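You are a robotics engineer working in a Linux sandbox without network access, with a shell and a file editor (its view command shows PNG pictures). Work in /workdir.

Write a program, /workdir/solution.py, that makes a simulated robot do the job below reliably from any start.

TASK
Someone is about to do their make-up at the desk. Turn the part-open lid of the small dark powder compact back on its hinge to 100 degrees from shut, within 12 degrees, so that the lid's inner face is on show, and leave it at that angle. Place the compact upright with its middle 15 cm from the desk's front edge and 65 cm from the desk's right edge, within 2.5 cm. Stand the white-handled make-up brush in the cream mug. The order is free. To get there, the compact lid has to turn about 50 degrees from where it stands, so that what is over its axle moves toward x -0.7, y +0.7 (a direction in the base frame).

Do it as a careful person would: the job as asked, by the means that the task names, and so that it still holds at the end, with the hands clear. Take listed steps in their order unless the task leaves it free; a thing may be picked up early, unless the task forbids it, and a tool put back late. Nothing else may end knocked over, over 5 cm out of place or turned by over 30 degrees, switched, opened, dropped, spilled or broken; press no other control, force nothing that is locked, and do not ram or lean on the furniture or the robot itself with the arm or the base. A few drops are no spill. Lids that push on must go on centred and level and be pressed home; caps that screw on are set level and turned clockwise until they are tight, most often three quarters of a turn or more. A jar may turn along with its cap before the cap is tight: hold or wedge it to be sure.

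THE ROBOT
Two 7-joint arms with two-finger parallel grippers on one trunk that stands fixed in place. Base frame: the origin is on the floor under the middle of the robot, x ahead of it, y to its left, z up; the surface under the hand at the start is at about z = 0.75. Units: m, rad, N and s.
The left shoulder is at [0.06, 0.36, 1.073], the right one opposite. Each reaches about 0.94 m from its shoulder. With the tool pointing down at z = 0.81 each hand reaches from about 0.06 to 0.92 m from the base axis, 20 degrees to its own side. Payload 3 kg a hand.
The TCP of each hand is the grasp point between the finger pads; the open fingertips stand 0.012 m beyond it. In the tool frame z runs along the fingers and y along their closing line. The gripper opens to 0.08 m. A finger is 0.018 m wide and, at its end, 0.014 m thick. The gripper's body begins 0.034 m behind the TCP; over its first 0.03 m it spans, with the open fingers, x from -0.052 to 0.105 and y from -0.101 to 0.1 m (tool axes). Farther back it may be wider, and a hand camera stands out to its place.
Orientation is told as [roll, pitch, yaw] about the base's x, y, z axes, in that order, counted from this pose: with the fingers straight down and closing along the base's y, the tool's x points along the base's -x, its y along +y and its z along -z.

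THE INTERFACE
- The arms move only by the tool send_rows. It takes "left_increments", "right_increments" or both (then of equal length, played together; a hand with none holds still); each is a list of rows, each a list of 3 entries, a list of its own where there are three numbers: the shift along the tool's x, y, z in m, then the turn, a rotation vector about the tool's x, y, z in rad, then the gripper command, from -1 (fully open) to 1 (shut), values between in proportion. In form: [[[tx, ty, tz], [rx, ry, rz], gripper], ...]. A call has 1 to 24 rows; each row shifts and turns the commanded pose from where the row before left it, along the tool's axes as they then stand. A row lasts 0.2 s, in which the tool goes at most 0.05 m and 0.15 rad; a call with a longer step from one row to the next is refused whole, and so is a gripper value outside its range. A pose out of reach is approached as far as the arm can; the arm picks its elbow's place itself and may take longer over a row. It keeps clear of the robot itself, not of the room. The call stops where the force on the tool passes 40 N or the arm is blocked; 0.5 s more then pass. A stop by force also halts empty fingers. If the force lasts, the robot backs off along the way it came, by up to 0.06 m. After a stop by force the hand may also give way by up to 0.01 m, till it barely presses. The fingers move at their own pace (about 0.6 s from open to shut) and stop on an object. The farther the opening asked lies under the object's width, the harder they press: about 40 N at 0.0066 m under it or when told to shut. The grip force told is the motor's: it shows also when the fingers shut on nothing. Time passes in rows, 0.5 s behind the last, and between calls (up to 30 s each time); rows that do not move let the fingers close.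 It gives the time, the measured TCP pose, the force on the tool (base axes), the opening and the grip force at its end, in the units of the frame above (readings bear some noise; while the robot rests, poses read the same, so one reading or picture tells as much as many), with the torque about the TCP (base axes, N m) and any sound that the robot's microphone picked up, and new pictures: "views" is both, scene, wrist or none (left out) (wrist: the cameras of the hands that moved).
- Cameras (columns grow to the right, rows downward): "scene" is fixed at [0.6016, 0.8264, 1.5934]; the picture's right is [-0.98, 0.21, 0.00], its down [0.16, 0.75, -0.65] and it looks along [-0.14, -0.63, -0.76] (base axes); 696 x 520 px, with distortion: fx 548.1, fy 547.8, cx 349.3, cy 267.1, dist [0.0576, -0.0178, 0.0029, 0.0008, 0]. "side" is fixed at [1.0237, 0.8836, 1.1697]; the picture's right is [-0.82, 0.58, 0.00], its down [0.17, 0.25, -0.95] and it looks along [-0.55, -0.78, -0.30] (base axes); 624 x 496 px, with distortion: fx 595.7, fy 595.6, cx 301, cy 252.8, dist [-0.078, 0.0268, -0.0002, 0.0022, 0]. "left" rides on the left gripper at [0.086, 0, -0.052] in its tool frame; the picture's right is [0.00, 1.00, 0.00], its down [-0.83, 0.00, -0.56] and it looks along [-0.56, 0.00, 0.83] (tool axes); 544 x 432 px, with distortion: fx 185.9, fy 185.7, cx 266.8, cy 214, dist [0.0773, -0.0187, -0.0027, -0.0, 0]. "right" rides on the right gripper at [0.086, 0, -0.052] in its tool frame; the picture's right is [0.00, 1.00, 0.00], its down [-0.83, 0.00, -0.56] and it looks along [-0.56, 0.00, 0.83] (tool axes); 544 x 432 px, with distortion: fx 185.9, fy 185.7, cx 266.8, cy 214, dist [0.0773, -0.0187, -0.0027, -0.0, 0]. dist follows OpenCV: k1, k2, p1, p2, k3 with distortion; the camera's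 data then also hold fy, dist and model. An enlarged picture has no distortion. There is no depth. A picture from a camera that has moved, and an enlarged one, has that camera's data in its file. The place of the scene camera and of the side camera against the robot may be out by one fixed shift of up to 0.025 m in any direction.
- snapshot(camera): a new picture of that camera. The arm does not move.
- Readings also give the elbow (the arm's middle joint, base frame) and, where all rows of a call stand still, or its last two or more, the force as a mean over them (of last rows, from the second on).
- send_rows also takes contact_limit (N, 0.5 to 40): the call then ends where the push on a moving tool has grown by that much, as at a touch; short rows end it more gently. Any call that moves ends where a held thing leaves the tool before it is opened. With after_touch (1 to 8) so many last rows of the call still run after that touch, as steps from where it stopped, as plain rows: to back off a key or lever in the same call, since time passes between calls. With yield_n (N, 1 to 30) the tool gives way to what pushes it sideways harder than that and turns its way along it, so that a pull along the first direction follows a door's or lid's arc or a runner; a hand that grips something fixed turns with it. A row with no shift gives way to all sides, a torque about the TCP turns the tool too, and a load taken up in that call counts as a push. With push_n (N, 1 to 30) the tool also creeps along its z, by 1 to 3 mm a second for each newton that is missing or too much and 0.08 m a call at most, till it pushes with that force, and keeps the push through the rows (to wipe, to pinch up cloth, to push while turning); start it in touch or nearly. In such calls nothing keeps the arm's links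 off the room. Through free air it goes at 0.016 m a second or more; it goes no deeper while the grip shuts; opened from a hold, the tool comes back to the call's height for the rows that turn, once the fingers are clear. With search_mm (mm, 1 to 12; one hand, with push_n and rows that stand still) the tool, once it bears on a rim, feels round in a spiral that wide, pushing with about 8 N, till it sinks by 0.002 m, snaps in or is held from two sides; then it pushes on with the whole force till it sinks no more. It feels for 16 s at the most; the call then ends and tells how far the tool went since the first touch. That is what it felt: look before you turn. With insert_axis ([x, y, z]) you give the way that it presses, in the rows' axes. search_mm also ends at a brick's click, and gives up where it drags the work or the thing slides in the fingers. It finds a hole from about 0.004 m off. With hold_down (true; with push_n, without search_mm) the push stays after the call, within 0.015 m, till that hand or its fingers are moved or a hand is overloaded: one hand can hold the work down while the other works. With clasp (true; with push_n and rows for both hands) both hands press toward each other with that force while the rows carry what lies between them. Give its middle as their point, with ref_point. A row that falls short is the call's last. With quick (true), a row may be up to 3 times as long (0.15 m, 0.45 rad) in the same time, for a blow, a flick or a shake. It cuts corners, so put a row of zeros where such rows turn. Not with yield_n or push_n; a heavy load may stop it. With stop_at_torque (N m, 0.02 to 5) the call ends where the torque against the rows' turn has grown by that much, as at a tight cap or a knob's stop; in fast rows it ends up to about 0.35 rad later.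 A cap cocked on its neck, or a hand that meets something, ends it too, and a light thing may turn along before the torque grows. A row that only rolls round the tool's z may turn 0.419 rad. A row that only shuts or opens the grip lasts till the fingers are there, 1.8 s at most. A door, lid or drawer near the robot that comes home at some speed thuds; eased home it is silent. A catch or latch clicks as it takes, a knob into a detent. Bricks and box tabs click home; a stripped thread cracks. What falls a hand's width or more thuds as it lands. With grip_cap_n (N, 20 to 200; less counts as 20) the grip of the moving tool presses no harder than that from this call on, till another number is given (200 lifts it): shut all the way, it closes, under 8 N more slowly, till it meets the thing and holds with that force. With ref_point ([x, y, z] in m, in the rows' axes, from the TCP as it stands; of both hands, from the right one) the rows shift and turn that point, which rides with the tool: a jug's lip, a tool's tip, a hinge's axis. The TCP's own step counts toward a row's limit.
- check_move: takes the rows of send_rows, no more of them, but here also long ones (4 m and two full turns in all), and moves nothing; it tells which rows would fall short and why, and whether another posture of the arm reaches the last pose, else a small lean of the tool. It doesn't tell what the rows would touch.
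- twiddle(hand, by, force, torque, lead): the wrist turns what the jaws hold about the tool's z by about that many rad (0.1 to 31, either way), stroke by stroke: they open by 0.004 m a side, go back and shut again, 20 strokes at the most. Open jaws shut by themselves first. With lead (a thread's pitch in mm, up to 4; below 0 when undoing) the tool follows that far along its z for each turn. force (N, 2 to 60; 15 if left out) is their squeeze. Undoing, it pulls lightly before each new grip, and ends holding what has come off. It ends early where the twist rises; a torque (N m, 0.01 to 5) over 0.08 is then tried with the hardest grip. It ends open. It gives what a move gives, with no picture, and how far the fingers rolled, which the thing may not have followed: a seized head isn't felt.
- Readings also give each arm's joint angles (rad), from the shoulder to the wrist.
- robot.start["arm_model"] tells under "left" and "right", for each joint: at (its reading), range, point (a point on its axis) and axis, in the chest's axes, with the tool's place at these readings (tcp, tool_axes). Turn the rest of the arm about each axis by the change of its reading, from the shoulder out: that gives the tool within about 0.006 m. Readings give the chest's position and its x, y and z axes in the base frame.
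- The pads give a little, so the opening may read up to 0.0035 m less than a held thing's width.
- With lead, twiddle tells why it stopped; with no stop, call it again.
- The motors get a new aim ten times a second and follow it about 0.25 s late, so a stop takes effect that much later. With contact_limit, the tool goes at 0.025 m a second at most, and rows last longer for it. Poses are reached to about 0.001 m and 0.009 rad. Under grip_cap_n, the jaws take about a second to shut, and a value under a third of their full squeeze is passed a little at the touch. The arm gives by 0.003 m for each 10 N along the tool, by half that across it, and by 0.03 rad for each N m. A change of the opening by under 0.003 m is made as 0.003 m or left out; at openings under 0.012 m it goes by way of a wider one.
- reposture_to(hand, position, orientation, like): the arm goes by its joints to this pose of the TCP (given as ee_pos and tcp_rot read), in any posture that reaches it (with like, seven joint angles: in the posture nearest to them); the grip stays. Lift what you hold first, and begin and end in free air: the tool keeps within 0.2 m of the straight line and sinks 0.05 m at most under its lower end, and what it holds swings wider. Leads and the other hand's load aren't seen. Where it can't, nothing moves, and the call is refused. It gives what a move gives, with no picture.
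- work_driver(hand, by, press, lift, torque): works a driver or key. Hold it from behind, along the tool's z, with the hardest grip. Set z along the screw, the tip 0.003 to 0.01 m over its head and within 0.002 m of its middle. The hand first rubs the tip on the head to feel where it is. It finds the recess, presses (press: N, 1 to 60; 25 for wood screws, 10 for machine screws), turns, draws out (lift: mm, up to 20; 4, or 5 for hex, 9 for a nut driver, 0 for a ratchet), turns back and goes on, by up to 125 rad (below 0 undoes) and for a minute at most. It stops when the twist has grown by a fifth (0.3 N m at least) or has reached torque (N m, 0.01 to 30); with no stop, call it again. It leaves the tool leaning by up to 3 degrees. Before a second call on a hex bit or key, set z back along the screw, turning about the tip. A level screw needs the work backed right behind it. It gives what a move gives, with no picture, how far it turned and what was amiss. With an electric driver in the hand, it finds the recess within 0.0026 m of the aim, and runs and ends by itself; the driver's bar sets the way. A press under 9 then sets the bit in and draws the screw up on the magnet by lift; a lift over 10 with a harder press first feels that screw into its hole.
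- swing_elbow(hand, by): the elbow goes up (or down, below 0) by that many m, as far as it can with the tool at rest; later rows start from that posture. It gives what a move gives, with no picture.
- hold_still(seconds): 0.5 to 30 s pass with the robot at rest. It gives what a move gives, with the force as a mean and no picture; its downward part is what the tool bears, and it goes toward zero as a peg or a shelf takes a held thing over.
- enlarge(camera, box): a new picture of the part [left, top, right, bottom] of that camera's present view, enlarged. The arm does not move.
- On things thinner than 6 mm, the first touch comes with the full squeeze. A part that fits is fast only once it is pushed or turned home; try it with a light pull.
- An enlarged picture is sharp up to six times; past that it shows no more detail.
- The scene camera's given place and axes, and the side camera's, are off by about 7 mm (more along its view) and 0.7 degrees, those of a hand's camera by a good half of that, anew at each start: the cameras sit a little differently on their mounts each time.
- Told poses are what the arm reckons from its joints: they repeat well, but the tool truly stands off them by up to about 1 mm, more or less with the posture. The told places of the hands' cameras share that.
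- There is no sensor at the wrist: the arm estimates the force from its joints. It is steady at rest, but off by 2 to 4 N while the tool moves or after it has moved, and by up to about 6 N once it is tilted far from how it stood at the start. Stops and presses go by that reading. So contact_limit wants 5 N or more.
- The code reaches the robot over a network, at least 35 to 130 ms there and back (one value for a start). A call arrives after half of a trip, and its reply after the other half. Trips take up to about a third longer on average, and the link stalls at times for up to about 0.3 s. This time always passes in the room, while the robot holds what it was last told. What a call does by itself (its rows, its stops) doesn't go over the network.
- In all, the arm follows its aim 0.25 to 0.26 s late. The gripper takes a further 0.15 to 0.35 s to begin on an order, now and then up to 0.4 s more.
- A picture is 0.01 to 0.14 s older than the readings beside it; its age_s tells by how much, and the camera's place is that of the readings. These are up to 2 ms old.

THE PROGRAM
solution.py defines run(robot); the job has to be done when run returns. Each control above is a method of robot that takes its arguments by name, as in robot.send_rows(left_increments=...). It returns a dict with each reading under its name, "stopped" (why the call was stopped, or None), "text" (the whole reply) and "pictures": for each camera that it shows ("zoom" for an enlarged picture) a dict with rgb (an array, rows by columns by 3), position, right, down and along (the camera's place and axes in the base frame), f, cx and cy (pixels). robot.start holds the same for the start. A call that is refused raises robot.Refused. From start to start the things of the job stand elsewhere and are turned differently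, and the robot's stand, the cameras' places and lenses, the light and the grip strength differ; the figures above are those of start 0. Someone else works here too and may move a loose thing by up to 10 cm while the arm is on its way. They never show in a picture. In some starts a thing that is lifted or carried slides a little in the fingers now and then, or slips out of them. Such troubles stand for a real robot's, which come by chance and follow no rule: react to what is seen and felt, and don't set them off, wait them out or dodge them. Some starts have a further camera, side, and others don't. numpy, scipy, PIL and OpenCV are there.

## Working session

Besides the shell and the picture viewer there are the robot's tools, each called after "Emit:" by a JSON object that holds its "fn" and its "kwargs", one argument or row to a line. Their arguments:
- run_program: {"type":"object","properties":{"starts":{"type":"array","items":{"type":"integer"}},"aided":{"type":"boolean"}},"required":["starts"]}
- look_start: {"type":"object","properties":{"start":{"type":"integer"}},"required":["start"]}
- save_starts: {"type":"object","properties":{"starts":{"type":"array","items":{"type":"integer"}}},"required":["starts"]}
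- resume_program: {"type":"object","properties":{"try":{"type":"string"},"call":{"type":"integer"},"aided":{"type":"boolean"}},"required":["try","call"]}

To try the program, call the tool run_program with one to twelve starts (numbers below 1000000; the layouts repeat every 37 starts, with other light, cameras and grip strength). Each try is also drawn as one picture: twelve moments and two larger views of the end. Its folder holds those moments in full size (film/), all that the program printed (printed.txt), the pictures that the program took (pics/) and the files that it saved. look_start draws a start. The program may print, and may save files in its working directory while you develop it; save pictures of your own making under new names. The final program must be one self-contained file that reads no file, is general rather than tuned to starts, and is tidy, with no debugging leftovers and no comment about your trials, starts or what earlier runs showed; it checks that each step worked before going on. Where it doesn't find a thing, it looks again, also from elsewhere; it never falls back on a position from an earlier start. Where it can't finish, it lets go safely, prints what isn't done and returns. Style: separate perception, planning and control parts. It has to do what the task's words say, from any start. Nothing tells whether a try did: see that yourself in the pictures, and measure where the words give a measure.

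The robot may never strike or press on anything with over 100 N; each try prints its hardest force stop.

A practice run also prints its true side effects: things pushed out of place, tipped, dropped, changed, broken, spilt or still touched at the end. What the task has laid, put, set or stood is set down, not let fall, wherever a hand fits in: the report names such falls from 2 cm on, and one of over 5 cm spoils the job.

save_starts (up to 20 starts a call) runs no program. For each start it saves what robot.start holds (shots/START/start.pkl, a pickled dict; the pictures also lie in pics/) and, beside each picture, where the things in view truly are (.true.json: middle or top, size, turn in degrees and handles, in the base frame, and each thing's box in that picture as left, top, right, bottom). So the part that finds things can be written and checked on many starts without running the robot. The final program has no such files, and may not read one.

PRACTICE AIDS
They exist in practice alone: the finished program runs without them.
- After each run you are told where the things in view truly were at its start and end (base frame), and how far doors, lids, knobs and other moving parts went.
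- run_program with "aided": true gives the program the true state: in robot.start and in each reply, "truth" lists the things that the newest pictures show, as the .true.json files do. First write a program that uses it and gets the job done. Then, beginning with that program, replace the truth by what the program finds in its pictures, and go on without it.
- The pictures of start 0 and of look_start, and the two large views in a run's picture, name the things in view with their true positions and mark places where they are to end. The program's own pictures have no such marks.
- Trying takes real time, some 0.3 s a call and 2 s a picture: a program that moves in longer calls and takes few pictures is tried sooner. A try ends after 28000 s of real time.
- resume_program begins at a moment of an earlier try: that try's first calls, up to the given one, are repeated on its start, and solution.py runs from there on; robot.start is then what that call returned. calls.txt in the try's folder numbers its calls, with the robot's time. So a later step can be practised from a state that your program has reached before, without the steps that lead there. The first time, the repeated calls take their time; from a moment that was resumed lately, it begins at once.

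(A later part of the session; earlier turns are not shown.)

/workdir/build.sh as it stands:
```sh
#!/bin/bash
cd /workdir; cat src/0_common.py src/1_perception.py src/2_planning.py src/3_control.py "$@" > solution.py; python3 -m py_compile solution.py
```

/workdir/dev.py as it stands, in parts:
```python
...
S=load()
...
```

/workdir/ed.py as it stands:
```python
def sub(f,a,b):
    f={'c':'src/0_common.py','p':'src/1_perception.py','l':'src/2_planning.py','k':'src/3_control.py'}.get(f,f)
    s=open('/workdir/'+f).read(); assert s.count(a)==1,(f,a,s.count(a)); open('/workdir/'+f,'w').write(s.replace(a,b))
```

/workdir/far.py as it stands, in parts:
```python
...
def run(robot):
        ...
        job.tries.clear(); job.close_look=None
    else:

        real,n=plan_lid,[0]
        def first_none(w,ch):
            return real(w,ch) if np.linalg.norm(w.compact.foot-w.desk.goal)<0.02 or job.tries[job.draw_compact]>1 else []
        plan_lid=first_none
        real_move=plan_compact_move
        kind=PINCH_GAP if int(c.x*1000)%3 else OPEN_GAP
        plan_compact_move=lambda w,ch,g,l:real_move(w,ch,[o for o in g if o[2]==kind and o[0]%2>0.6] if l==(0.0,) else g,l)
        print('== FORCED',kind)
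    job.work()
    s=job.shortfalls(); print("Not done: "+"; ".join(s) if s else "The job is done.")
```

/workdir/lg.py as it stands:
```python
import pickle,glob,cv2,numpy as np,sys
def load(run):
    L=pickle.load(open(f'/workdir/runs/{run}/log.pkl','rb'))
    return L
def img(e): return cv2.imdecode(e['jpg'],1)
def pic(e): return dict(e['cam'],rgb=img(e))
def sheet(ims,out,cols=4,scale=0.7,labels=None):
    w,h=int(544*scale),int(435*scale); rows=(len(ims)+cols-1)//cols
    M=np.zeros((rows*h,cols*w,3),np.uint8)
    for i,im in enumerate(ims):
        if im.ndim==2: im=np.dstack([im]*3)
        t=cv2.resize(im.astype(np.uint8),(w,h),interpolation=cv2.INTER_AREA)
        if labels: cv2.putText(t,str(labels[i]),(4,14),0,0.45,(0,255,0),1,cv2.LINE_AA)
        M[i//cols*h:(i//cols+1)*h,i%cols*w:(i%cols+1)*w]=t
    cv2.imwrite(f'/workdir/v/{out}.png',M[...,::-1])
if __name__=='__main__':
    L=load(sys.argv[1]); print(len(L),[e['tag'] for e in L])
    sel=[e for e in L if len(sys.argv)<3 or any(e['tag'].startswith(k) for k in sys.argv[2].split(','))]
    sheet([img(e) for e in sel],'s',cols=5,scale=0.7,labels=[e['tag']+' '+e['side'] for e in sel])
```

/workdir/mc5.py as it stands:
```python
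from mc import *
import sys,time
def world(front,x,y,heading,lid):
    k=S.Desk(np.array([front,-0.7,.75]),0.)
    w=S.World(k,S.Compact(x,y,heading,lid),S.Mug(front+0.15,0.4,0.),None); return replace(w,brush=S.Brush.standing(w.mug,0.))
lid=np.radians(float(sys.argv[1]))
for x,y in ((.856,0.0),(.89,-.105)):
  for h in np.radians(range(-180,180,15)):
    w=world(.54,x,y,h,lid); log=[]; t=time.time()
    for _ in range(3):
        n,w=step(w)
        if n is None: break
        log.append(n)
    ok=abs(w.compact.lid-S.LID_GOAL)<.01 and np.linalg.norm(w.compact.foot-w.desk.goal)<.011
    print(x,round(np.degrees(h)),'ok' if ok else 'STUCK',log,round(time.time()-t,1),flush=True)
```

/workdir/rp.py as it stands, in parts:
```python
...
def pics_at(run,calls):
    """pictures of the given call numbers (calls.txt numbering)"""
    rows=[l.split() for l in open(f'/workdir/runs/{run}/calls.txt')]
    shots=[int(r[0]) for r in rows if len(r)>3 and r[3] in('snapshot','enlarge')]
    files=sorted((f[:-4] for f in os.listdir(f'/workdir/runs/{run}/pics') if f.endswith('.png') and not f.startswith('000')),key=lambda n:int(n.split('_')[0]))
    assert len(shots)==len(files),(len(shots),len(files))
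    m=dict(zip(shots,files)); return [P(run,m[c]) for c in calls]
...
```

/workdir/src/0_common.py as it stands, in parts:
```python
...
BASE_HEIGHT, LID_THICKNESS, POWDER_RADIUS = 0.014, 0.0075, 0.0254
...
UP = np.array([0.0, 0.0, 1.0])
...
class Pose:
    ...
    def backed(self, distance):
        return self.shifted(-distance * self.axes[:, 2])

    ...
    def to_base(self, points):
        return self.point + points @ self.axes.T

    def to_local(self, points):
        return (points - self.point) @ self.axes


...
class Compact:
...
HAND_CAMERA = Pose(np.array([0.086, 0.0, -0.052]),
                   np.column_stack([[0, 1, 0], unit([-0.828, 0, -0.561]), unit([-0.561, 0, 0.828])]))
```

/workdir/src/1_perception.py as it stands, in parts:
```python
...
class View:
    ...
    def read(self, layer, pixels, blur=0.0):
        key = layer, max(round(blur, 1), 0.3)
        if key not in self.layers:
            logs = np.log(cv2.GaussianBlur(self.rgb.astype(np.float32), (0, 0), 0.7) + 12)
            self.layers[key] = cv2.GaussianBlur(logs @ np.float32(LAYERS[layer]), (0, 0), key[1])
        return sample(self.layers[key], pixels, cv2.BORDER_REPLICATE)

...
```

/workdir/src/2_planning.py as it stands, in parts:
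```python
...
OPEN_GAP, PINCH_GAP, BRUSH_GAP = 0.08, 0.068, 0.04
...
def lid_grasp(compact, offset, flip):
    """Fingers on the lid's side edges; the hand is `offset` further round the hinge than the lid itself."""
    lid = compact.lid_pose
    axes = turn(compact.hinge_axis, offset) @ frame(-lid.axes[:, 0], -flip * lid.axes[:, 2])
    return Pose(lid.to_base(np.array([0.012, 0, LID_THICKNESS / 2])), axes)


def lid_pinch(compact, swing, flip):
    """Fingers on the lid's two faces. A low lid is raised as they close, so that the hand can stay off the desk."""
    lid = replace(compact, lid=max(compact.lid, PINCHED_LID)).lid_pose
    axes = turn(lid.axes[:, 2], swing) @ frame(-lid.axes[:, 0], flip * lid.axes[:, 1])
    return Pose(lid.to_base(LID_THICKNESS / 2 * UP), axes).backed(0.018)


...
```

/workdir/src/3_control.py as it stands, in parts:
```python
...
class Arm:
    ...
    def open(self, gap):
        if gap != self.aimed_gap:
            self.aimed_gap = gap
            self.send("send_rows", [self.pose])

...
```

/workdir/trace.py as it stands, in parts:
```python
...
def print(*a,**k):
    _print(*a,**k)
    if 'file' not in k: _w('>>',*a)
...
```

Emit:
{"fn": "run_program", "kwargs": {
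  "starts": [5,12,15,22,0,1,2,3],
  "aided": true
}}

```text
start 5: the program ran to its end; ended at 406 s after 267 calls; force stops 0; side effects: none; picture: runs/025_start5/film.png
truly, at the start (base frame, m): compact lid middle [0.776, -0.179, 0.791], turned to 49.9 degrees (shut 0.0, open 115.0); powder compact middle [0.789, -0.173, 0.757], turned 116.0 degrees; desk front top [0.67, -0.02, 0.75], turned -90.0 degrees; makeup brush middle [0.661, 0.286, 0.766], turned 80.0 degrees; mug middle [0.582, 0.132, 0.797], turned 178.0 degrees; bedside cabinet middle [1.198, -0.818, 0.25], turned -90.0 degrees
truly, at the end (base frame, m): compact lid middle [0.687, 0.04, 0.794], turned to 101.6 degrees (shut 0.0, open 115.0); powder compact middle [0.687, -0.001, 0.757], turned 0.0 degrees; desk front top [0.67, -0.02, 0.75], turned -90.0 degrees; makeup brush middle [0.603, 0.143, 0.834], turned 85.0 degrees; mug middle [0.582, 0.132, 0.797], turned 178.0 degrees; sponge middle [0.63, 0.69, 0.766]; travel pot lid middle [0.88, 0.65, 0.783], turned -90.0 degrees; pocket tissue pack middle [0.918, 0.402, 0.761], turned 10.0 degrees; travel pot middle [0.88, 0.65, 0.768], turned -90.0 degrees; left desk drawer middle [0.74, 0.346, 0.649], slid to 0.0 (shut 0.0, open 0.35); travel pot lid middle [0.9, 0.72, 0.783], turned -90.0 degrees
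truly, parts that move: compact lid turns from 0 (shut) to 115 (open) degrees: 49.9 at the start, 49.5 to 101.6 on the way, 101.6 at the end; left desk drawer slides from 0 (shut) to 350 (open) mm: 0 at the start, 0 to 0 on the way, 0 at the end; right desk drawer slides from 0 (shut) to 350 (open) mm: 0 at the start, 0 to 0 on the way, 0 at the end; sprayer button slides from 0 (shut) to 4 (open) mm: -0 at the start, -0 to -0 on the way, -0 at the end; laptop lid turns from 0 (shut) to 135 (open) degrees: -0 at the start, -0 to -0 on the way, -0 at the end
stand_brush: done
draw_compact: done
draw_compact: done
== SET UP compact 0.8440 -0.0217 yaw -1.9 lid 68.4
turn_lid: there is no grasp on the compact
draw_compact: done
turn_lid: done
The job is done.

start 12: the program ran to its end; ended at 280 s after 178 calls; force stops 0; side effects: none; picture: runs/025_start12/film.png
truly, at the start (base frame, m): compact lid middle [0.748, -0.087, 0.791], turned to 49.9 degrees (shut 0.0, open 115.0); powder compact middle [0.762, -0.09, 0.757], turned 77.0 degrees; desk front top [0.67, -0.12, 0.75], turned -90.0 degrees; makeup brush middle [0.637, 0.041, 0.766], turned -174.0 degrees; mug middle [0.722, 0.193, 0.797], turned 72.0 degrees; bedside cabinet middle [1.198, -0.918, 0.25], turned -90.0 degrees
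truly, at the end (base frame, m): compact lid middle [0.69, -0.143, 0.794], turned to 103.1 degrees (shut 0.0, open 115.0); powder compact middle [0.69, -0.101, 0.757], turned 180.0 degrees; desk front top [0.67, -0.12, 0.75], turned -90.0 degrees; makeup brush middle [0.73, 0.172, 0.834], turned 2.0 degrees; mug middle [0.722, 0.193, 0.797], turned 72.0 degrees; bedside cabinet middle [1.198, -0.918, 0.25], turned -90.0 degrees; pocket tissue pack middle [0.918, 0.302, 0.761], turned 10.0 degrees; left desk drawer middle [0.74, 0.246, 0.649], slid to 0.0 (shut 0.0, open 0.35); right desk drawer middle [0.74, -0.403, 0.649], slid to 0.0 (shut 0.0, open 0.35); sponge middle [0.63, 0.59, 0.766]
truly, parts that move: compact lid turns from 0 (shut) to 115 (open) degrees: 49.9 at the start, 49.8 to 103.1 on the way, 103.1 at the end; right desk drawer slides from 0 (shut) to 350 (open) mm: 0 at the start, 0 to 0 on the way, 0 at the end; left desk drawer slides from 0 (shut) to 350 (open) mm: 0 at the start, 0 to 0 on the way, 0 at the end; laptop lid turns from 0 (shut) to 135 (open) degrees: -0 at the start, -0 to -0 on the way, -0 at the end
stand_brush: done
draw_compact: done
draw_compact: done
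== SET UP compact 0.8465 -0.0031 yaw -179.8 lid 67.0
turn_lid: there is no grasp on the compact
draw_compact: done
turn_lid: done
The job is done.

start 15: the program ran to its end; ended at 236 s after 164 calls; force stops 0; side effects: none; picture: runs/025_start15/film.png
truly, at the start (base frame, m): compact lid middle [0.778, -0.112, 0.791], turned to 49.9 degrees (shut 0.0, open 115.0); powder compact middle [0.79, -0.105, 0.757], turned 117.0 degrees; desk front top [0.67, -0.07, 0.75], turned -90.0 degrees; makeup brush middle [0.743, 0.095, 0.766], turned -157.0 degrees; mug middle [0.604, 0.347, 0.797], turned -102.0 degrees; bedside cabinet middle [1.198, -0.868, 0.25], turned -90.0 degrees
truly, at the end (base frame, m): compact lid middle [0.726, -0.058, 0.795], turned to 99.0 degrees (shut 0.0, open 115.0); powder compact middle [0.686, -0.058, 0.757], turned -90.0 degrees; desk front top [0.67, -0.07, 0.75], turned -90.0 degrees; makeup brush middle [0.601, 0.376, 0.834], turned 135.0 degrees; mug middle [0.604, 0.347, 0.797], turned -102.0 degrees; bedside cabinet middle [1.198, -0.868, 0.25], turned -90.0 degrees; pocket tissue pack middle [0.918, 0.352, 0.761], turned 10.0 degrees; right desk drawer middle [0.74, -0.353, 0.649], slid to 0.0 (shut 0.0, open 0.35); left desk drawer middle [0.74, 0.296, 0.649], slid to 0.0 (shut 0.0, open 0.35); tissue middle [0.958, 0.179, 0.754], its own corners [[0.91, 0.279, 0.75], [0.879, 0.093, 0.754], [0.938, 0.162, 0.761], [1.047, 0.254, 0.751]], 85% lying open
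truly, parts that move: compact lid turns from 0 (shut) to 115 (open) degrees: 49.9 at the start, 49.5 to 99.2 on the way, 99 at the end; right desk drawer slides from 0 (shut) to 350 (open) mm: 0 at the start, 0 to 0 on the way, 0 at the end; left desk drawer slides from 0 (shut) to 350 (open) mm: 0 at the start, 0 to 0 on the way, 0 at the end; sprayer button slides from 0 (shut) to 4 (open) mm: -0 at the start, -0 to -0 on the way, -0 at the end; laptop lid turns from 0 (shut) to 135 (open) degrees: -0 at the start, -0 to -0 on the way, -0 at the end
stand_brush: done
draw_compact: done
draw_compact: done
== SET UP compact 0.8433 -0.0040 yaw -89.0 lid 50.1
turn_lid: there is no grasp on the compact
draw_compact: done
turn_lid: done
The job is done.

start 22: the program ran to its end; ended at 365 s after 229 calls; force stops 0; side effects: none; picture: runs/025_start22/film.png
truly, at the start (base frame, m): compact lid middle [0.761, -0.033, 0.791], turned to 49.9 degrees (shut 0.0, open 115.0); powder compact middle [0.756, -0.02, 0.757], turned -158.0 degrees; desk front top [0.67, -0.07, 0.75], turned -90.0 degrees; makeup brush middle [0.682, 0.191, 0.766], turned -21.0 degrees; mug middle [0.751, 0.319, 0.797], turned -97.0 degrees; bedside cabinet middle [1.198, -0.868, 0.25], turned -90.0 degrees
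truly, at the end (base frame, m): compact lid middle [0.668, -0.01, 0.794], turned to 100.4 degrees (shut 0.0, open 115.0); powder compact middle [0.687, -0.045, 0.757], turned 28.0 degrees; desk front top [0.67, -0.07, 0.75], turned -90.0 degrees; makeup brush middle [0.763, 0.347, 0.833], turned 27.0 degrees; mug middle [0.751, 0.319, 0.797], turned -97.0 degrees; bedside cabinet middle [1.198, -0.868, 0.25], turned -90.0 degrees; pocket tissue pack middle [0.918, 0.352, 0.761], turned 10.0 degrees; right desk drawer middle [0.74, -0.353, 0.649], slid to 0.0 (shut 0.0, open 0.35); left desk drawer middle [0.74, 0.296, 0.649], slid to 0.0 (shut 0.0, open 0.35); tissue middle [0.958, 0.179, 0.754], its own corners [[0.91, 0.279, 0.75], [0.879, 0.093, 0.754], [0.938, 0.162, 0.761], [1.047, 0.254, 0.751]], 85% lying open
truly, parts that move: compact lid turns from 0 (shut) to 115 (open) degrees: 49.9 at the start, 48.2 to 100.7 on the way, 100.4 at the end; right desk drawer slides from 0 (shut) to 350 (open) mm: 0 at the start, 0 to 0 on the way, 0 at the end; left desk drawer slides from 0 (shut) to 350 (open) mm: 0 at the start, 0 to 0 on the way, 0 at the end; laptop lid turns from 0 (shut) to 135 (open) degrees: -0 at the start, -0 to -0 on the way, -0 at the end
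stand_brush: done
draw_compact: done
draw_compact: the compact is not where it was
draw_compact: done
draw_compact: done
== SET UP compact 0.8478 -0.0011 yaw 28.4 lid 48.7
turn_lid: there is no grasp on the compact
draw_compact: done
turn_lid: done
The job is done.

start 0: the program ran to its end; ended at 304 s after 156 calls; force stops 0; side effects: compact lid is still touched; picture: runs/025_start0/film.png
truly, at the start (base frame, m): compact lid middle [0.598, -0.146, 0.791], turned to 49.9 degrees (shut 0.0, open 115.0); powder compact middle [0.607, -0.156, 0.757], turned 43.0 degrees; desk front top [0.57, -0.02, 0.75], turned -90.0 degrees; makeup brush middle [0.494, 0.159, 0.766], turned -41.0 degrees; mug middle [0.597, 0.467, 0.797], turned 115.0 degrees; bedside cabinet middle [1.098, -0.818, 0.25], turned -90.0 degrees
truly, at the end (base frame, m): compact lid middle [0.412, -0.189, 1.046], turned to 115.0 degrees (shut 0.0, open 115.0); powder compact middle [0.422, -0.169, 0.992], turned 180.0 degrees; desk front top [0.57, -0.02, 0.75], turned -90.0 degrees; makeup brush middle [0.616, 0.457, 0.834], turned 43.0 degrees; mug middle [0.597, 0.467, 0.797], turned 115.0 degrees; bedside cabinet middle [1.098, -0.818, 0.25], turned -90.0 degrees
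truly, parts that move: compact lid turns from 0 (shut) to 115 (open) degrees: 49.9 at the start, 22.6 to 115 on the way, 115 at the end; left desk drawer slides from 0 (shut) to 350 (open) mm: 0 at the start, 0 to 0 on the way, 0 at the end; hand soap pump slides from 0 (shut) to 13 (open) mm: -0 at the start, -0 to -0 on the way, -0 at the end; right desk drawer slides from 0 (shut) to 350 (open) mm: 0 at the start, 0 to 0 on the way, 0 at the end
== FORCED 0.068
stand_brush: done
turn_lid: there is no grasp on the compact
draw_compact: done
Not done: the compact was not found

start 1: the program ran to its end; ended at 306 s after 184 calls; force stops 0; side effects: none; picture: runs/025_start1/film.png
truly, at the start (base frame, m): compact lid middle [0.73, -0.128, 0.791], turned to 49.9 degrees (shut 0.0, open 115.0); powder compact middle [0.721, -0.117, 0.757], turned -141.0 degrees; desk front top [0.62, -0.07, 0.75], turned -90.0 degrees; makeup brush middle [0.552, 0.183, 0.766], turned 123.0 degrees; mug middle [0.589, 0.337, 0.797], turned 174.0 degrees
truly, at the end (base frame, m): compact lid middle [0.664, -0.085, 0.794], turned to 101.3 degrees (shut 0.0, open 115.0); powder compact middle [0.639, -0.053, 0.757], turned -141.0 degrees; desk front top [0.62, -0.07, 0.75], turned -90.0 degrees; makeup brush middle [0.621, 0.336, 0.833], turned 24.0 degrees; mug middle [0.589, 0.337, 0.797], turned 174.0 degrees; bedside cabinet middle [1.148, -0.868, 0.25], turned -90.0 degrees; pocket tissue pack middle [0.868, 0.352, 0.761], turned 10.0 degrees; left desk drawer middle [0.69, 0.296, 0.649], slid to 0.0 (shut 0.0, open 0.35); right desk drawer middle [0.69, -0.353, 0.649], slid to 0.0 (shut 0.0, open 0.35); tissue middle [0.908, 0.179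, 0.754], its own corners [[0.86, 0.279, 0.75], [0.829, 0.093, 0.754], [0.888, 0.162, 0.761], [0.997, 0.254, 0.751]], 85% lying open
truly, parts that move: compact lid turns from 0 (shut) to 115 (open) degrees: 49.9 at the start, 49.9 to 101.3 on the way, 101.3 at the end; right desk drawer slides from 0 (shut) to 350 (open) mm: 0 at the start, 0 to 0 on the way, 0 at the end; left desk drawer slides from 0 (shut) to 350 (open) mm: 0 at the start, 0 to 0 on the way, 0 at the end
== FORCED 0.068
stand_brush: the mug is not where it was
stand_brush: done
turn_lid: there is no grasp on the compact
draw_compact: the compact is not where it was
turn_lid: there is no grasp on the compact
draw_compact: done
turn_lid: done
The job is done.

start 2: the program ran to its end; ended at 251 s after 164 calls; force stops 0; side effects: none; picture: runs/025_start2/film.png
truly, at the start (base frame, m): compact lid middle [0.629, -0.129, 0.791], turned to 49.9 degrees (shut 0.0, open 115.0); powder compact middle [0.615, -0.131, 0.757], turned -82.0 degrees; desk front top [0.57, -0.07, 0.75], turned -90.0 degrees; makeup brush middle [0.489, 0.117, 0.766], turned 57.0 degrees; mug middle [0.667, 0.241, 0.797], turned -93.0 degrees; bedside cabinet middle [1.098, -0.868, 0.25], turned -90.0 degrees; pocket tissue pack middle [0.818, 0.352, 0.761], turned 10.0 degrees
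truly, at the end (base frame, m): compact lid middle [0.626, -0.054, 0.795], turned to 98.7 degrees (shut 0.0, open 115.0); powder compact middle [0.588, -0.046, 0.757], turned -100.0 degrees; desk front top [0.57, -0.07, 0.75], turned -90.0 degrees; makeup brush middle [0.681, 0.259, 0.834], turned 20.0 degrees; mug middle [0.667, 0.241, 0.797], turned -93.0 degrees; bedside cabinet middle [1.098, -0.868, 0.25], turned -90.0 degrees; pocket tissue pack middle [0.818, 0.352, 0.761], turned 10.0 degrees; right desk drawer middle [0.64, -0.353, 0.649], slid to 0.0 (shut 0.0, open 0.35); tissue middle [0.858, 0.18, 0.754], its own corners [[0.81, 0.279, 0.75], [0.779, 0.093, 0.754], [0.838, 0.162, 0.761], [0.947, 0.254, 0.751]], 85% lying open
truly, parts that move: compact lid turns from 0 (shut) to 115 (open) degrees: 49.9 at the start, 49.7 to 98.7 on the way, 98.7 at the end; right desk drawer slides from 0 (shut) to 350 (open) mm: 0 at the start, 0 to 0 on the way, 0 at the end; hand soap pump slides from 0 (shut) to 13 (open) mm: -0 at the start, -0 to -0 on the way, -0 at the end; left desk drawer slides from 0 (shut) to 350 (open) mm: 0 at the start, 0 to 0 on the way, 0 at the end; laptop lid turns from 0 (shut) to 135 (open) degrees: -0 at the start, -0 to -0 on the way, -0 at the end
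== FORCED 0.068
stand_brush: done
turn_lid: there is no grasp on the compact
draw_compact: the compact is not where it was
turn_lid: there is no grasp on the compact
draw_compact: the compact is not where it was
turn_lid: done
carry_compact: done
The job is done.

start 3: the program ran to its end; ended at 193 s after 118 calls; force stops 0; side effects: none; picture: runs/025_start3/film.png
truly, at the start (base frame, m): compact lid middle [0.723, -0.258, 0.791], turned to 49.9 degrees (shut 0.0, open 115.0); powder compact middle [0.717, -0.245, 0.757], turned -156.0 degrees; desk front top [0.62, -0.02, 0.75], turned -90.0 degrees; makeup brush middle [0.661, 0.26, 0.766], turned 51.0 degrees; mug middle [0.609, 0.442, 0.797], turned 73.0 degrees; bedside cabinet middle [1.148, -0.818, 0.25], turned -90.0 degrees; right desk drawer middle [0.69, -0.303, 0.649], slid to 0.0 (shut 0.0, open 0.35)
truly, at the end (base frame, m): compact lid middle [0.654, -0.044, 0.794], turned to 103.1 degrees (shut 0.0, open 115.0); powder compact middle [0.636, -0.006, 0.757], turned -155.0 degrees; desk front top [0.62, -0.02, 0.75], turned -90.0 degrees; makeup brush middle [0.613, 0.435, 0.834], turned 40.0 degrees; mug middle [0.609, 0.442, 0.797], turned 73.0 degrees; bedside cabinet middle [1.148, -0.818, 0.25], turned -90.0 degrees; pocket tissue pack middle [0.868, 0.402, 0.761], turned 10.0 degrees; right desk drawer middle [0.69, -0.303, 0.649], slid to 0.0 (shut 0.0, open 0.35); tissue middle [0.908, 0.229, 0.754], its own corners [[0.86, 0.329, 0.75], [0.829, 0.143, 0.754], [0.888, 0.212, 0.761], [0.997, 0.304, 0.751]], 85% lying open; left desk drawer middle [0.69, 0.346, 0.649], slid to 0.0 (shut 0.0, open 0.35)
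truly, parts that move: compact lid turns from 0 (shut) to 115 (open) degrees: 49.9 at the start, 49.9 to 103.1 on the way, 103.1 at the end; right desk drawer slides from 0 (shut) to 350 (open) mm: 0 at the start, 0 to 0 on the way, 0 at the end; left desk drawer slides from 0 (shut) to 350 (open) mm: 0 at the start, 0 to 0 on the way, 0 at the end; hand soap pump slides from 0 (shut) to 13 (open) mm: -0 at the start, -0 to -0 on the way, -0 at the end
== FORCED 0.068
stand_brush: done
turn_lid: there is no grasp on the compact
draw_compact: done
turn_lid: done
The job is done.
```

```bash
cd /workdir && grep -v "fit \|track" runs/025_start0/notes.txt | cut -c1-170 | sed -n 1,70p; sed -n 60,100p runs/025_start0/calls.txt | cut -c1-150; cat rp.py | head -30
```

```text
[5 4s] truth compact lid ((0.598, -0.146, 0.791), None, None, 49.9)
[5 4s] truth powder compact ((0.607, -0.156, 0.757), 43.0, 0, None)
[5 4s] truth makeup brush ((0.494, 0.159, 0.766), -41.0, 0, None)
[5 4s] truth mug ((0.597, 0.467, 0.797), 115.0, 0, None)
[6 4s] desk [ 0.5892 -0.0014  0.75  ]
[12 4s] >> == FORCED 0.068
[46 60s] truth makeup brush ((0.612, 0.456, 0.955), 48.0, 74, None)
[47 66s] stopped: stopped in row 24 (left hand): the force on the tool changed by as much as was asked; the commanded pose now l
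[48 68s] set_down -1.6 gap 0.0185
[49 68s] truth makeup brush ((0.61, 0.455, 0.843), 46.0, 73, None)
[50 68s] pivot check 0.13
[54 72s] truth makeup brush ((0.616, 0.457, 0.834), 43.0, 53, None)
[54 72s] >> stand_brush: done
[65 88s] >> turn_lid: there is no grasp on the compact
[86 137s] >> draw_compact: done
[93 152s] truth compact lid ((0.557, -0.301, 1.048), None, None, 109.1)
[93 152s] truth powder compact ((0.562, -0.281, 0.995), 177.0, 32, None)
[94 152s] truth compact lid ((0.557, -0.3, 1.048), None, None, 109.1)
[94 152s] truth powder compact ((0.562, -0.28, 0.995), 177.0, 30, None)
[95 152s] truth compact lid ((0.557, -0.301, 1.049), None, None, 109.1)
[95 152s] truth powder compact ((0.562, -0.283, 0.995), 177.0, 33, None)
[96 152s] truth compact lid ((0.557, -0.3, 1.048), None, None, 109.1)
[96 152s] truth powder compact ((0.562, -0.28, 0.995), 177.0, 31, None)
[97 152s] truth compact lid ((0.557, -0.301, 1.049), None, None, 109.2)
[97 152s] truth powder compact ((0.562, -0.284, 0.995), 177.0, 33, None)
[98 152s] truth compact lid ((0.557, -0.301, 1.049), None, None, 109.3)
[98 152s] truth powder compact ((0.562, -0.283, 0.995), 177.0, 33, None)
[99 152s] truth compact lid ((0.557, -0.3, 1.048), None, None, 109.5)
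[99 152s] truth powder compact ((0.562, -0.28, 0.995), 177.0, 31, None)
[100 152s] truth compact lid ((0.557, -0.3, 1.048), None, None, 109.7)
[100 152s] truth powder compact ((0.562, -0.28, 0.995), 177.0, 32, None)
[101 152s] truth compact lid ((0.557, -0.301, 1.049), None, None, 109.9)
[101 152s] truth powder compact ((0.562, -0.283, 0.994), 177.0, 33, None)
[102 152s] truth compact lid ((0.557, -0.3, 1.048), None, None, 110.1)
[102 152s] truth powder compact ((0.562, -0.281, 0.994), 177.0, 32, None)
[103 152s] truth compact lid ((0.557, -0.301, 1.048), None, None, 110.3)
[103 152s] truth powder compact ((0.562, -0.282, 0.994), 177.0, 33, None)
[104 152s] truth compact lid ((0.557, -0.3, 1.048), None, None, 110.5)
[104 152s] truth powder compact ((0.562, -0.281, 0.994), 177.0, 33, None)
[105 152s] truth compact lid ((0.557, -0.301, 1.048), None, None, 110.7)
[105 152s] truth powder compact ((0.562, -0.282, 0.994), 177.0, 33, None)
[106 152s] truth compact lid ((0.557, -0.301, 1.048), None, None, 110.9)
[107 152s] truth compact lid ((0.557, -0.3, 1.048), None, None, 111.0)
[107 152s] truth powder compact ((0.562, -0.281, 0.994), 177.0, 33, None)
[112 196s] truth compact lid ((0.628, -0.089, 1.048), None, None, 112.2)
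[112 196s] truth powder compact ((0.633, -0.069, 0.994), 178.0, 32, None)
[113 196s] truth compact lid ((0.628, -0.089, 1.047), None, None, 112.2)
[113 196s] truth powder compact ((0.633, -0.068, 0.994), 178.0, 32, None)
[114 196s] truth compact lid ((0.628, -0.092, 1.049), None, None, 112.3)
[114 196s] truth powder compact ((0.632, -0.077, 0.993), 178.0, 38, None)
[115 196s] truth compact lid ((0.628, -0.09, 1.048), None, None, 112.4)
[115 196s] truth powder compact ((0.632, -0.07, 0.993), 178.0, 33, None)
[116 196s] truth compact lid ((0.628, -0.09, 1.048), None, None, 112.6)
[116 196s] truth powder compact ((0.632, -0.071, 0.993), 178.0, 34, None)
[117 196s] truth compact lid ((0.628, -0.092, 1.048), None, None, 112.7)
[117 196s] truth powder compact ((0.632, -0.076, 0.993), 178.0, 37, None)
[118 196s] truth compact lid ((0.628, -0.091, 1.048), None, None, 112.9)
[118 196s] truth powder compact ((0.632, -0.074, 0.993), 177.0, 36, None)
[119 196s] truth compact lid ((0.628, -0.09, 1.047), None, None, 113.0)
[119 196s] truth powder compact ((0.632, -0.07, 0.993), 177.0, 33, None)
[120 196s] truth compact lid ((0.628, -0.091, 1.048), None, None, 113.2)
[120 196s] truth powder compact ((0.632, -0.073, 0.993), 177.0, 36, None)
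[121 196s] truth compact lid ((0.628, -0.09, 1.048), None, None, 113.3)
[121 196s] truth powder compact ((0.632, -0.072, 0.993), 177.0, 35, None)
[122 196s] truth compact lid ((0.628, -0.09, 1.048), None, None, 113.5)
[122 196s] truth powder compact ((0.632, -0.071, 0.993), 177.0, 34, None)
[123 196s] truth compact lid ((0.628, -0.09, 1.048), None, None, 113.7)
[123 196s] truth powder compact ((0.632, -0.072, 0.993), 177.0, 35, None)
[124 196s] truth compact lid ((0.628, -0.091, 1.048), None, None, 113.9)
[124 196s] truth powder compact ((0.632, -0.073, 0.993), 177.0, 36, None)
60 87.7 s send_rows
61 87.8 s snapshot
62 88.0 s snapshot
63 88.2 s enlarge
64 88.5 s enlarge
65 89.2 s enlarge
66 90.2 s check_move
67 95.5 s send_rows
68 95.8 s check_move
69 101.2 s send_rows
70 104.3 s send_rows
71 104.4 s enlarge
72 105.2 s snapshot
73 106.4 s send_rows
74 107.0 s check_move
75 112.4 s send_rows
76 117.9 s send_rows
77 120.9 s send_rows
78 121.1 s snapshot
79 124.6 s send_rows
80 124.7 s snapshot
81 128.5 s send_rows
82 129.6 s hold_still
83 132.7 s send_rows
84 134.6 s send_rows
85 135.7 s hold_still
86 137.3 s send_rows
87 137.7 s check_move
88 143.1 s send_rows
89 144.9 s send_rows
90 146.0 s send_rows
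91 146.3 s check_move
92 151.6 s send_rows
93 151.7 s snapshot
94 151.9 s snapshot
95 152.1 s enlarge
96 152.5 s enlarge
97 153.2 s enlarge
98 156.1 s enlarge
99 159.3 s enlarge
100 163.4 s enlarge
from dev import *
import cv2
def P(run,name):
    f=f'/workdir/runs/{run}/pics/{name}'
    d=json.load(open(f+'.json')); d['rgb']=cv2.imread(f+'.png')[...,::-1].copy(); return d
def draw(v,shape,values,col=(0,255,0),im=None):
    im=v.rgb.copy() if im is None else im
    o=S.Outline(v,shape,values,0.002); c,seen=o.contrasts(o.points(values),0.002); f=seen&(c>0.5)
    for p,ok,s in zip(v.project(o.points(values)),f,seen):
        cv2.circle(im,(int(p[0]*16),int(p[1]*16)),24,col if ok else (255,0,0) if s else (0,0,255),-1,cv2.LINE_AA,4)
    return im
def vals(c): return np.array([c.x,c.y,c.heading,c.lid])
def pics_at(run,calls):
    """pictures of the given call numbers (calls.txt numbering)"""
    rows=[l.split() for l in open(f'/workdir/runs/{run}/calls.txt')]
    shots=[int(r[0]) for r in rows if len(r)>3 and r[3] in('snapshot','enlarge')]
    files=sorted((f[:-4] for f in os.listdir(f'/workdir/runs/{run}/pics') if f.endswith('.png') and not f.startswith('000')),key=lambda n:int(n.split('_')[0]))
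    assert len(shots)==len(files),(len(shots),len(files))
    m=dict(zip(shots,files)); return [P(run,m[c]) for c in calls]
def show(items,cols=4,scale=0.8):
    from lg import sheet
    ims=[];lab=[]
    for run,calls in items:
        for c,p in zip(calls,pics_at(run,calls)): ims.append(p['rgb']); lab.append(f'{run} {c}')
    sheet(ims,'s',cols=cols,scale=scale,labels=lab)
```

View /workdir/runs/025_start0/film.png

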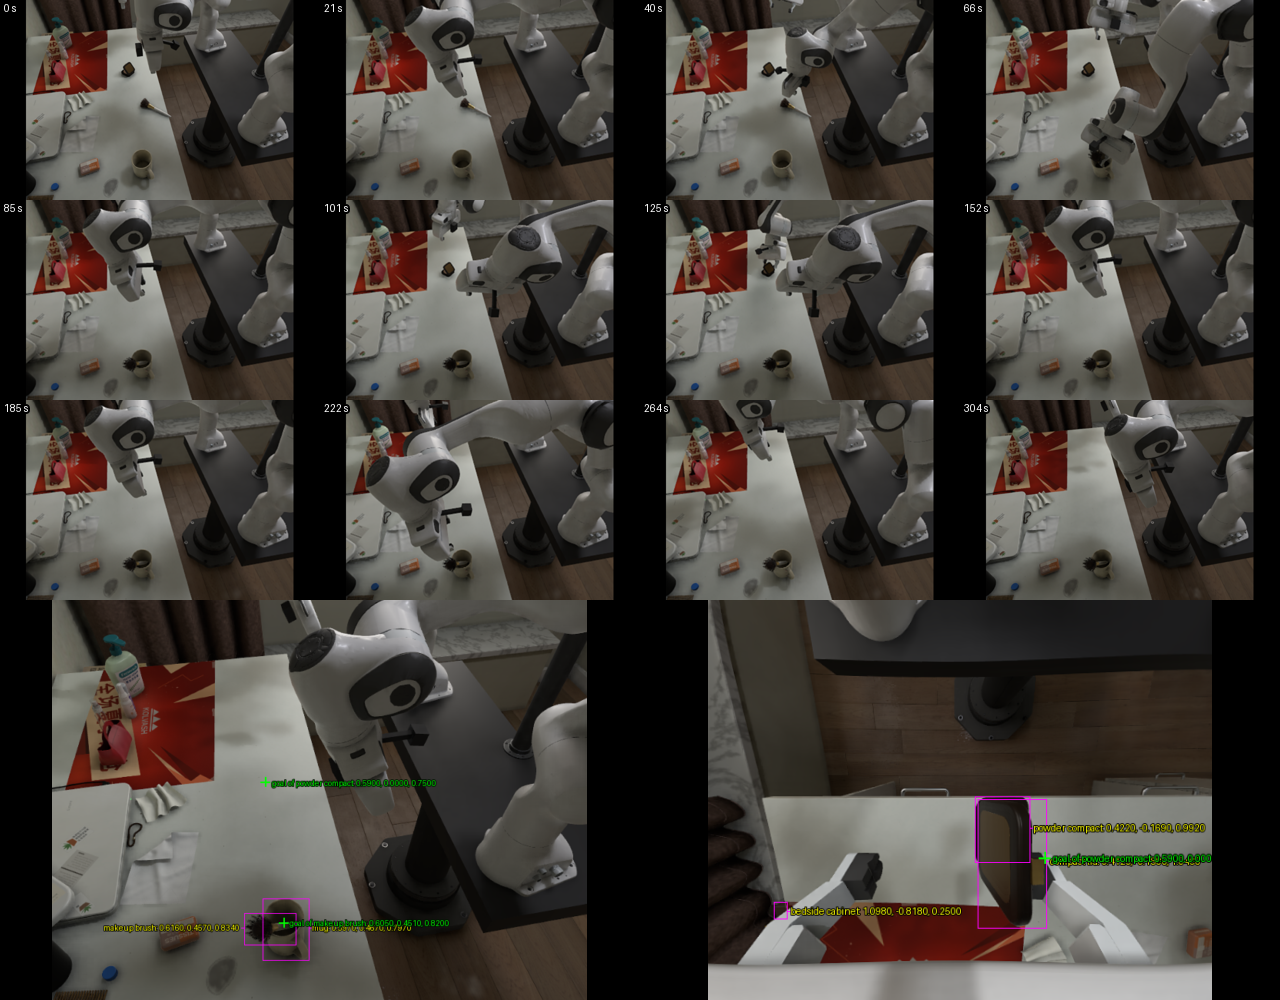

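```bash
cd /workdir && python3 - <<'EOF'
from rp import *
from lg import sheet
ps=pics_at('025_start0',[78,80,94])
ims=[cv2.resize(p['rgb'][120:400,100:450],None,fx=1.7,fy=1.7,interpolation=cv2.INTER_CUBIC) for p in ps]
ims=[np.clip(255*(i/255.)**0.55,0,255).astype(np.uint8) for i in ims]
sheet(ims,'s',cols=3,scale=1,labels=['78','80','94'])
EOF
ls runs/025_start0/film; grep -n "draw_compact\|truth compact lid" runs/022_start108/printed.txt
```

```text
00_0s.png
01_21s.png
02_40s.png
03_66s.png
04_85s.png
05_101s.png
06_125s.png
07_152s.png
08_185s.png
09_222s.png
10_264s.png
11_304s.png
4:draw_compact: done
```

View /workdir/v/s.png

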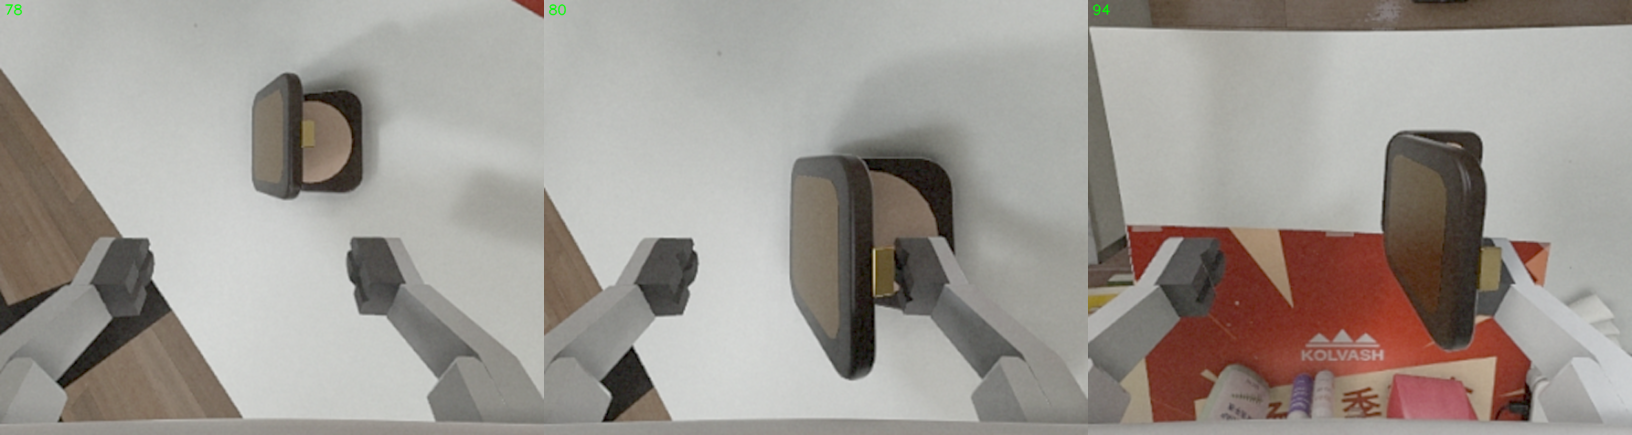

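```bash
cd /workdir && python3 - <<'EOF'
from rp import *
def tool(p):
    ax=np.column_stack([p['right'],p['down'],p['along']])@S.HAND_CAMERA.axes.T
    return S.Pose(np.array(p['position'])-ax@S.HAND_CAMERA.point,ax)
p=pics_at('025_start0',[80])[0]; t=tool(p)
c=S.Compact(.607,-.156,np.radians(43-90),np.radians(68)); L=c.lid_pose
print('tcp in lid',L.to_local(t.point).round(4),'axes',(L.axes.T@t.axes).round(2))
p=pics_at('025_start0',[94])[0]; t=tool(p)
print('lid middle in tool',t.to_local(np.array([0.557, -0.3, 1.048])).round(4),'base',t.to_local(np.array([0.562, -0.28, 0.995])).round(4), t.axes.round(2))
from lg import sheet
ps=pics_at('025_start0',[71,80,94])
ims=[ps[0]['rgb'],cv2.resize(ps[1]['rgb'][220:340,250:390],None,fx=4.5,fy=4.5,interpolation=cv2.INTER_CUBIC),cv2.resize(ps[2]['rgb'][220:340,270:410],None,fx=4.5,fy=4.5,interpolation=cv2.INTER_CUBIC)]
ims=[np.clip(255*(i/255.)**0.55,0,255).astype(np.uint8) for i in ims]
sheet(ims,'s',cols=3,scale=1,labels=['71','80','94'])
EOF
for r in 5 12 1 3; do echo == $r; grep "truth compact lid\|>> draw\|>> ==" runs/025_start$r/notes.txt | cut -c1-110; done
```

```text
tcp in lid [ 0.0141 -0.0086  0.0038] axes [[ 0.62 -0.   -0.79]
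 [ 0.79  0.01  0.62]
 [ 0.01 -1.    0.01]]
lid middle in tool [0.0006 0.0307 0.0232] base [-0.0242  0.051   0.0702] [[-0.92  0.   -0.38]
 [ 0.    1.   -0.  ]
 [ 0.38 -0.   -0.92]]
== 5
[5 4s] truth compact lid ((0.776, -0.179, 0.791), None, None, 49.9)
[80 120s] >> draw_compact: done
[86 133s] truth compact lid ((0.712, -0.089, 0.791), None, None, 49.9)
[121 184s] >> draw_compact: done
[127 195s] truth compact lid ((0.847, 0.003, 0.795), None, None, 67.5)
[158 233s] >> == SET UP compact 0.8440 -0.0217 yaw -1.9 lid 68.4
[200 317s] >> draw_compact: done
[207 333s] truth compact lid ((0.687, 0.022, 0.795), None, None, 68.9)
[248 389s] truth compact lid ((0.687, 0.04, 0.794), None, None, 101.6)
== 12
[5 4s] truth compact lid ((0.748, -0.087, 0.791), None, None, 49.9)
[70 102s] >> draw_compact: done
[75 112s] truth compact lid ((0.712, -0.112, 0.791), None, None, 50.7)
[98 146s] >> draw_compact: done
[105 162s] truth compact lid ((0.846, -0.025, 0.795), None, None, 67.6)
[114 162s] >> == SET UP compact 0.8465 -0.0031 yaw -179.8 lid 67.0
[139 226s] >> draw_compact: done
[146 237s] truth compact lid ((0.69, -0.123, 0.795), None, None, 68.8)
[174 279s] truth compact lid ((0.69, -0.143, 0.794), None, None, 103.1)
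== 1
[5 4s] truth compact lid ((0.73, -0.128, 0.791), None, None, 49.9)
[10 4s] >> == FORCED 0.068
[115 183s] >> draw_compact: the compact is not where it was
[147 250s] >> draw_compact: done
[154 264s] truth compact lid ((0.654, -0.072, 0.795), None, None, 67.7)
[180 305s] truth compact lid ((0.664, -0.085, 0.794), None, None, 101.3)
== 3
[5 4s] truth compact lid ((0.723, -0.258, 0.791), None, None, 49.9)
[11 4s] >> == FORCED 0.068
[78 127s] >> draw_compact: done
[87 143s] truth compact lid ((0.646, -0.025, 0.795), None, None, 66.7)
[114 191s] truth compact lid ((0.654, -0.044, 0.794), None, None, 103.1)
```

View /workdir/v/s.png

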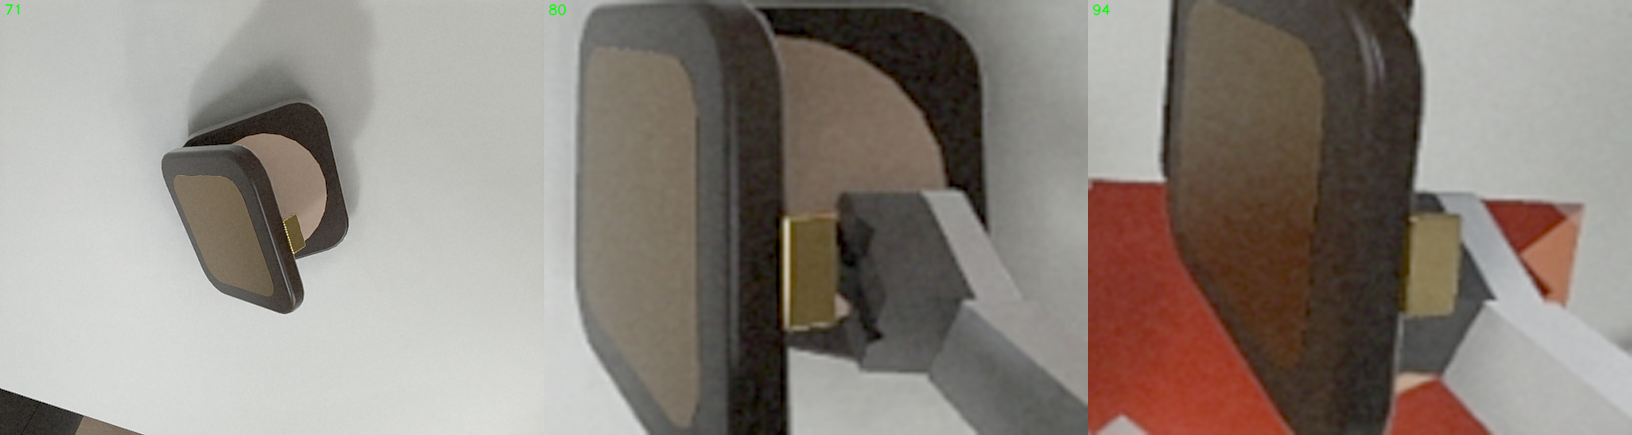

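```bash
cd /workdir && python3 - <<'EOF'
from ed import sub
sub('l','''    """Fingers on the lid's two faces. A low lid is raised as they close, so that the hand can stay off the desk."""
''','''    """Fingers on the lid's two faces, at a corner and well clear of the clasp, which could hook over a pad.

    A low lid is raised as they close, so that the hand can stay off the desk.
    """
''')
sub('l','''    return Pose(lid.to_base(LID_THICKNESS / 2 * UP), axes).backed(0.018)
''','''    return Pose(lid.to_base(np.array([0.012, np.copysign(0.02, swing), LID_THICKNESS / 2])), axes)
''')
sub('l','''    compact, grasps = world.compact, []
    for lean, flip in product(np.radians([0, -22, 22, -38, 38, -54, 54]), (1, -1)):
        grasps += [(abs(lean), lid_grasp(compact, np.pi / 2 - compact.lid + lean, flip), OPEN_GAP),
                   (2 + abs(lean), lid_pinch(compact, lean, flip), PINCH_GAP)]
''','''    compact, leans = world.compact, np.radians([-22, 22, -38, 38, -54, 54])
    grasps = [(abs(lean), lid_grasp(compact, np.pi / 2 - compact.lid + lean, flip), OPEN_GAP)
              for lean, flip in product([0.0, *leans], (1, -1))]
    grasps += [(2 + abs(swing), lid_pinch(compact, swing, flip), PINCH_GAP) for swing, flip in product(leans, (1, -1))]
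''')
EOF
python3 mc5.py 50 > m50.txt & python3 mc5.py 100 > m100.txt; wait; paste m50.txt m100.txt | grep STUCK
python3 - <<'EOF'
s=open('/workdir/far.py').read()
s=s.replace("kind=PINCH_GAP if int(c.x*1000)%3 else OPEN_GAP","kind=PINCH_GAP; low=(0.3,0.6,0.9)[int(c.x*10000)%3]")
s=s.replace("o[0]%2>0.6","o[0]%2>low").replace("print('== FORCED',kind)","print('== FORCED',kind,low)")
s=s.replace("job.tries[job.draw_compact]>1","job.tries[job.draw_compact]>3")
open('/workdir/far.py','w').write(s)
EOF
./build.sh trace.py far.py
```

```text
0.89 -120 ok ['draw', 'lid'] 3.1	0.89 -120 STUCK [] 5.6
0.89 150 ok ['drawPINCH', 'lid'] 3.6	0.89 150 STUCK [] 5.2
```

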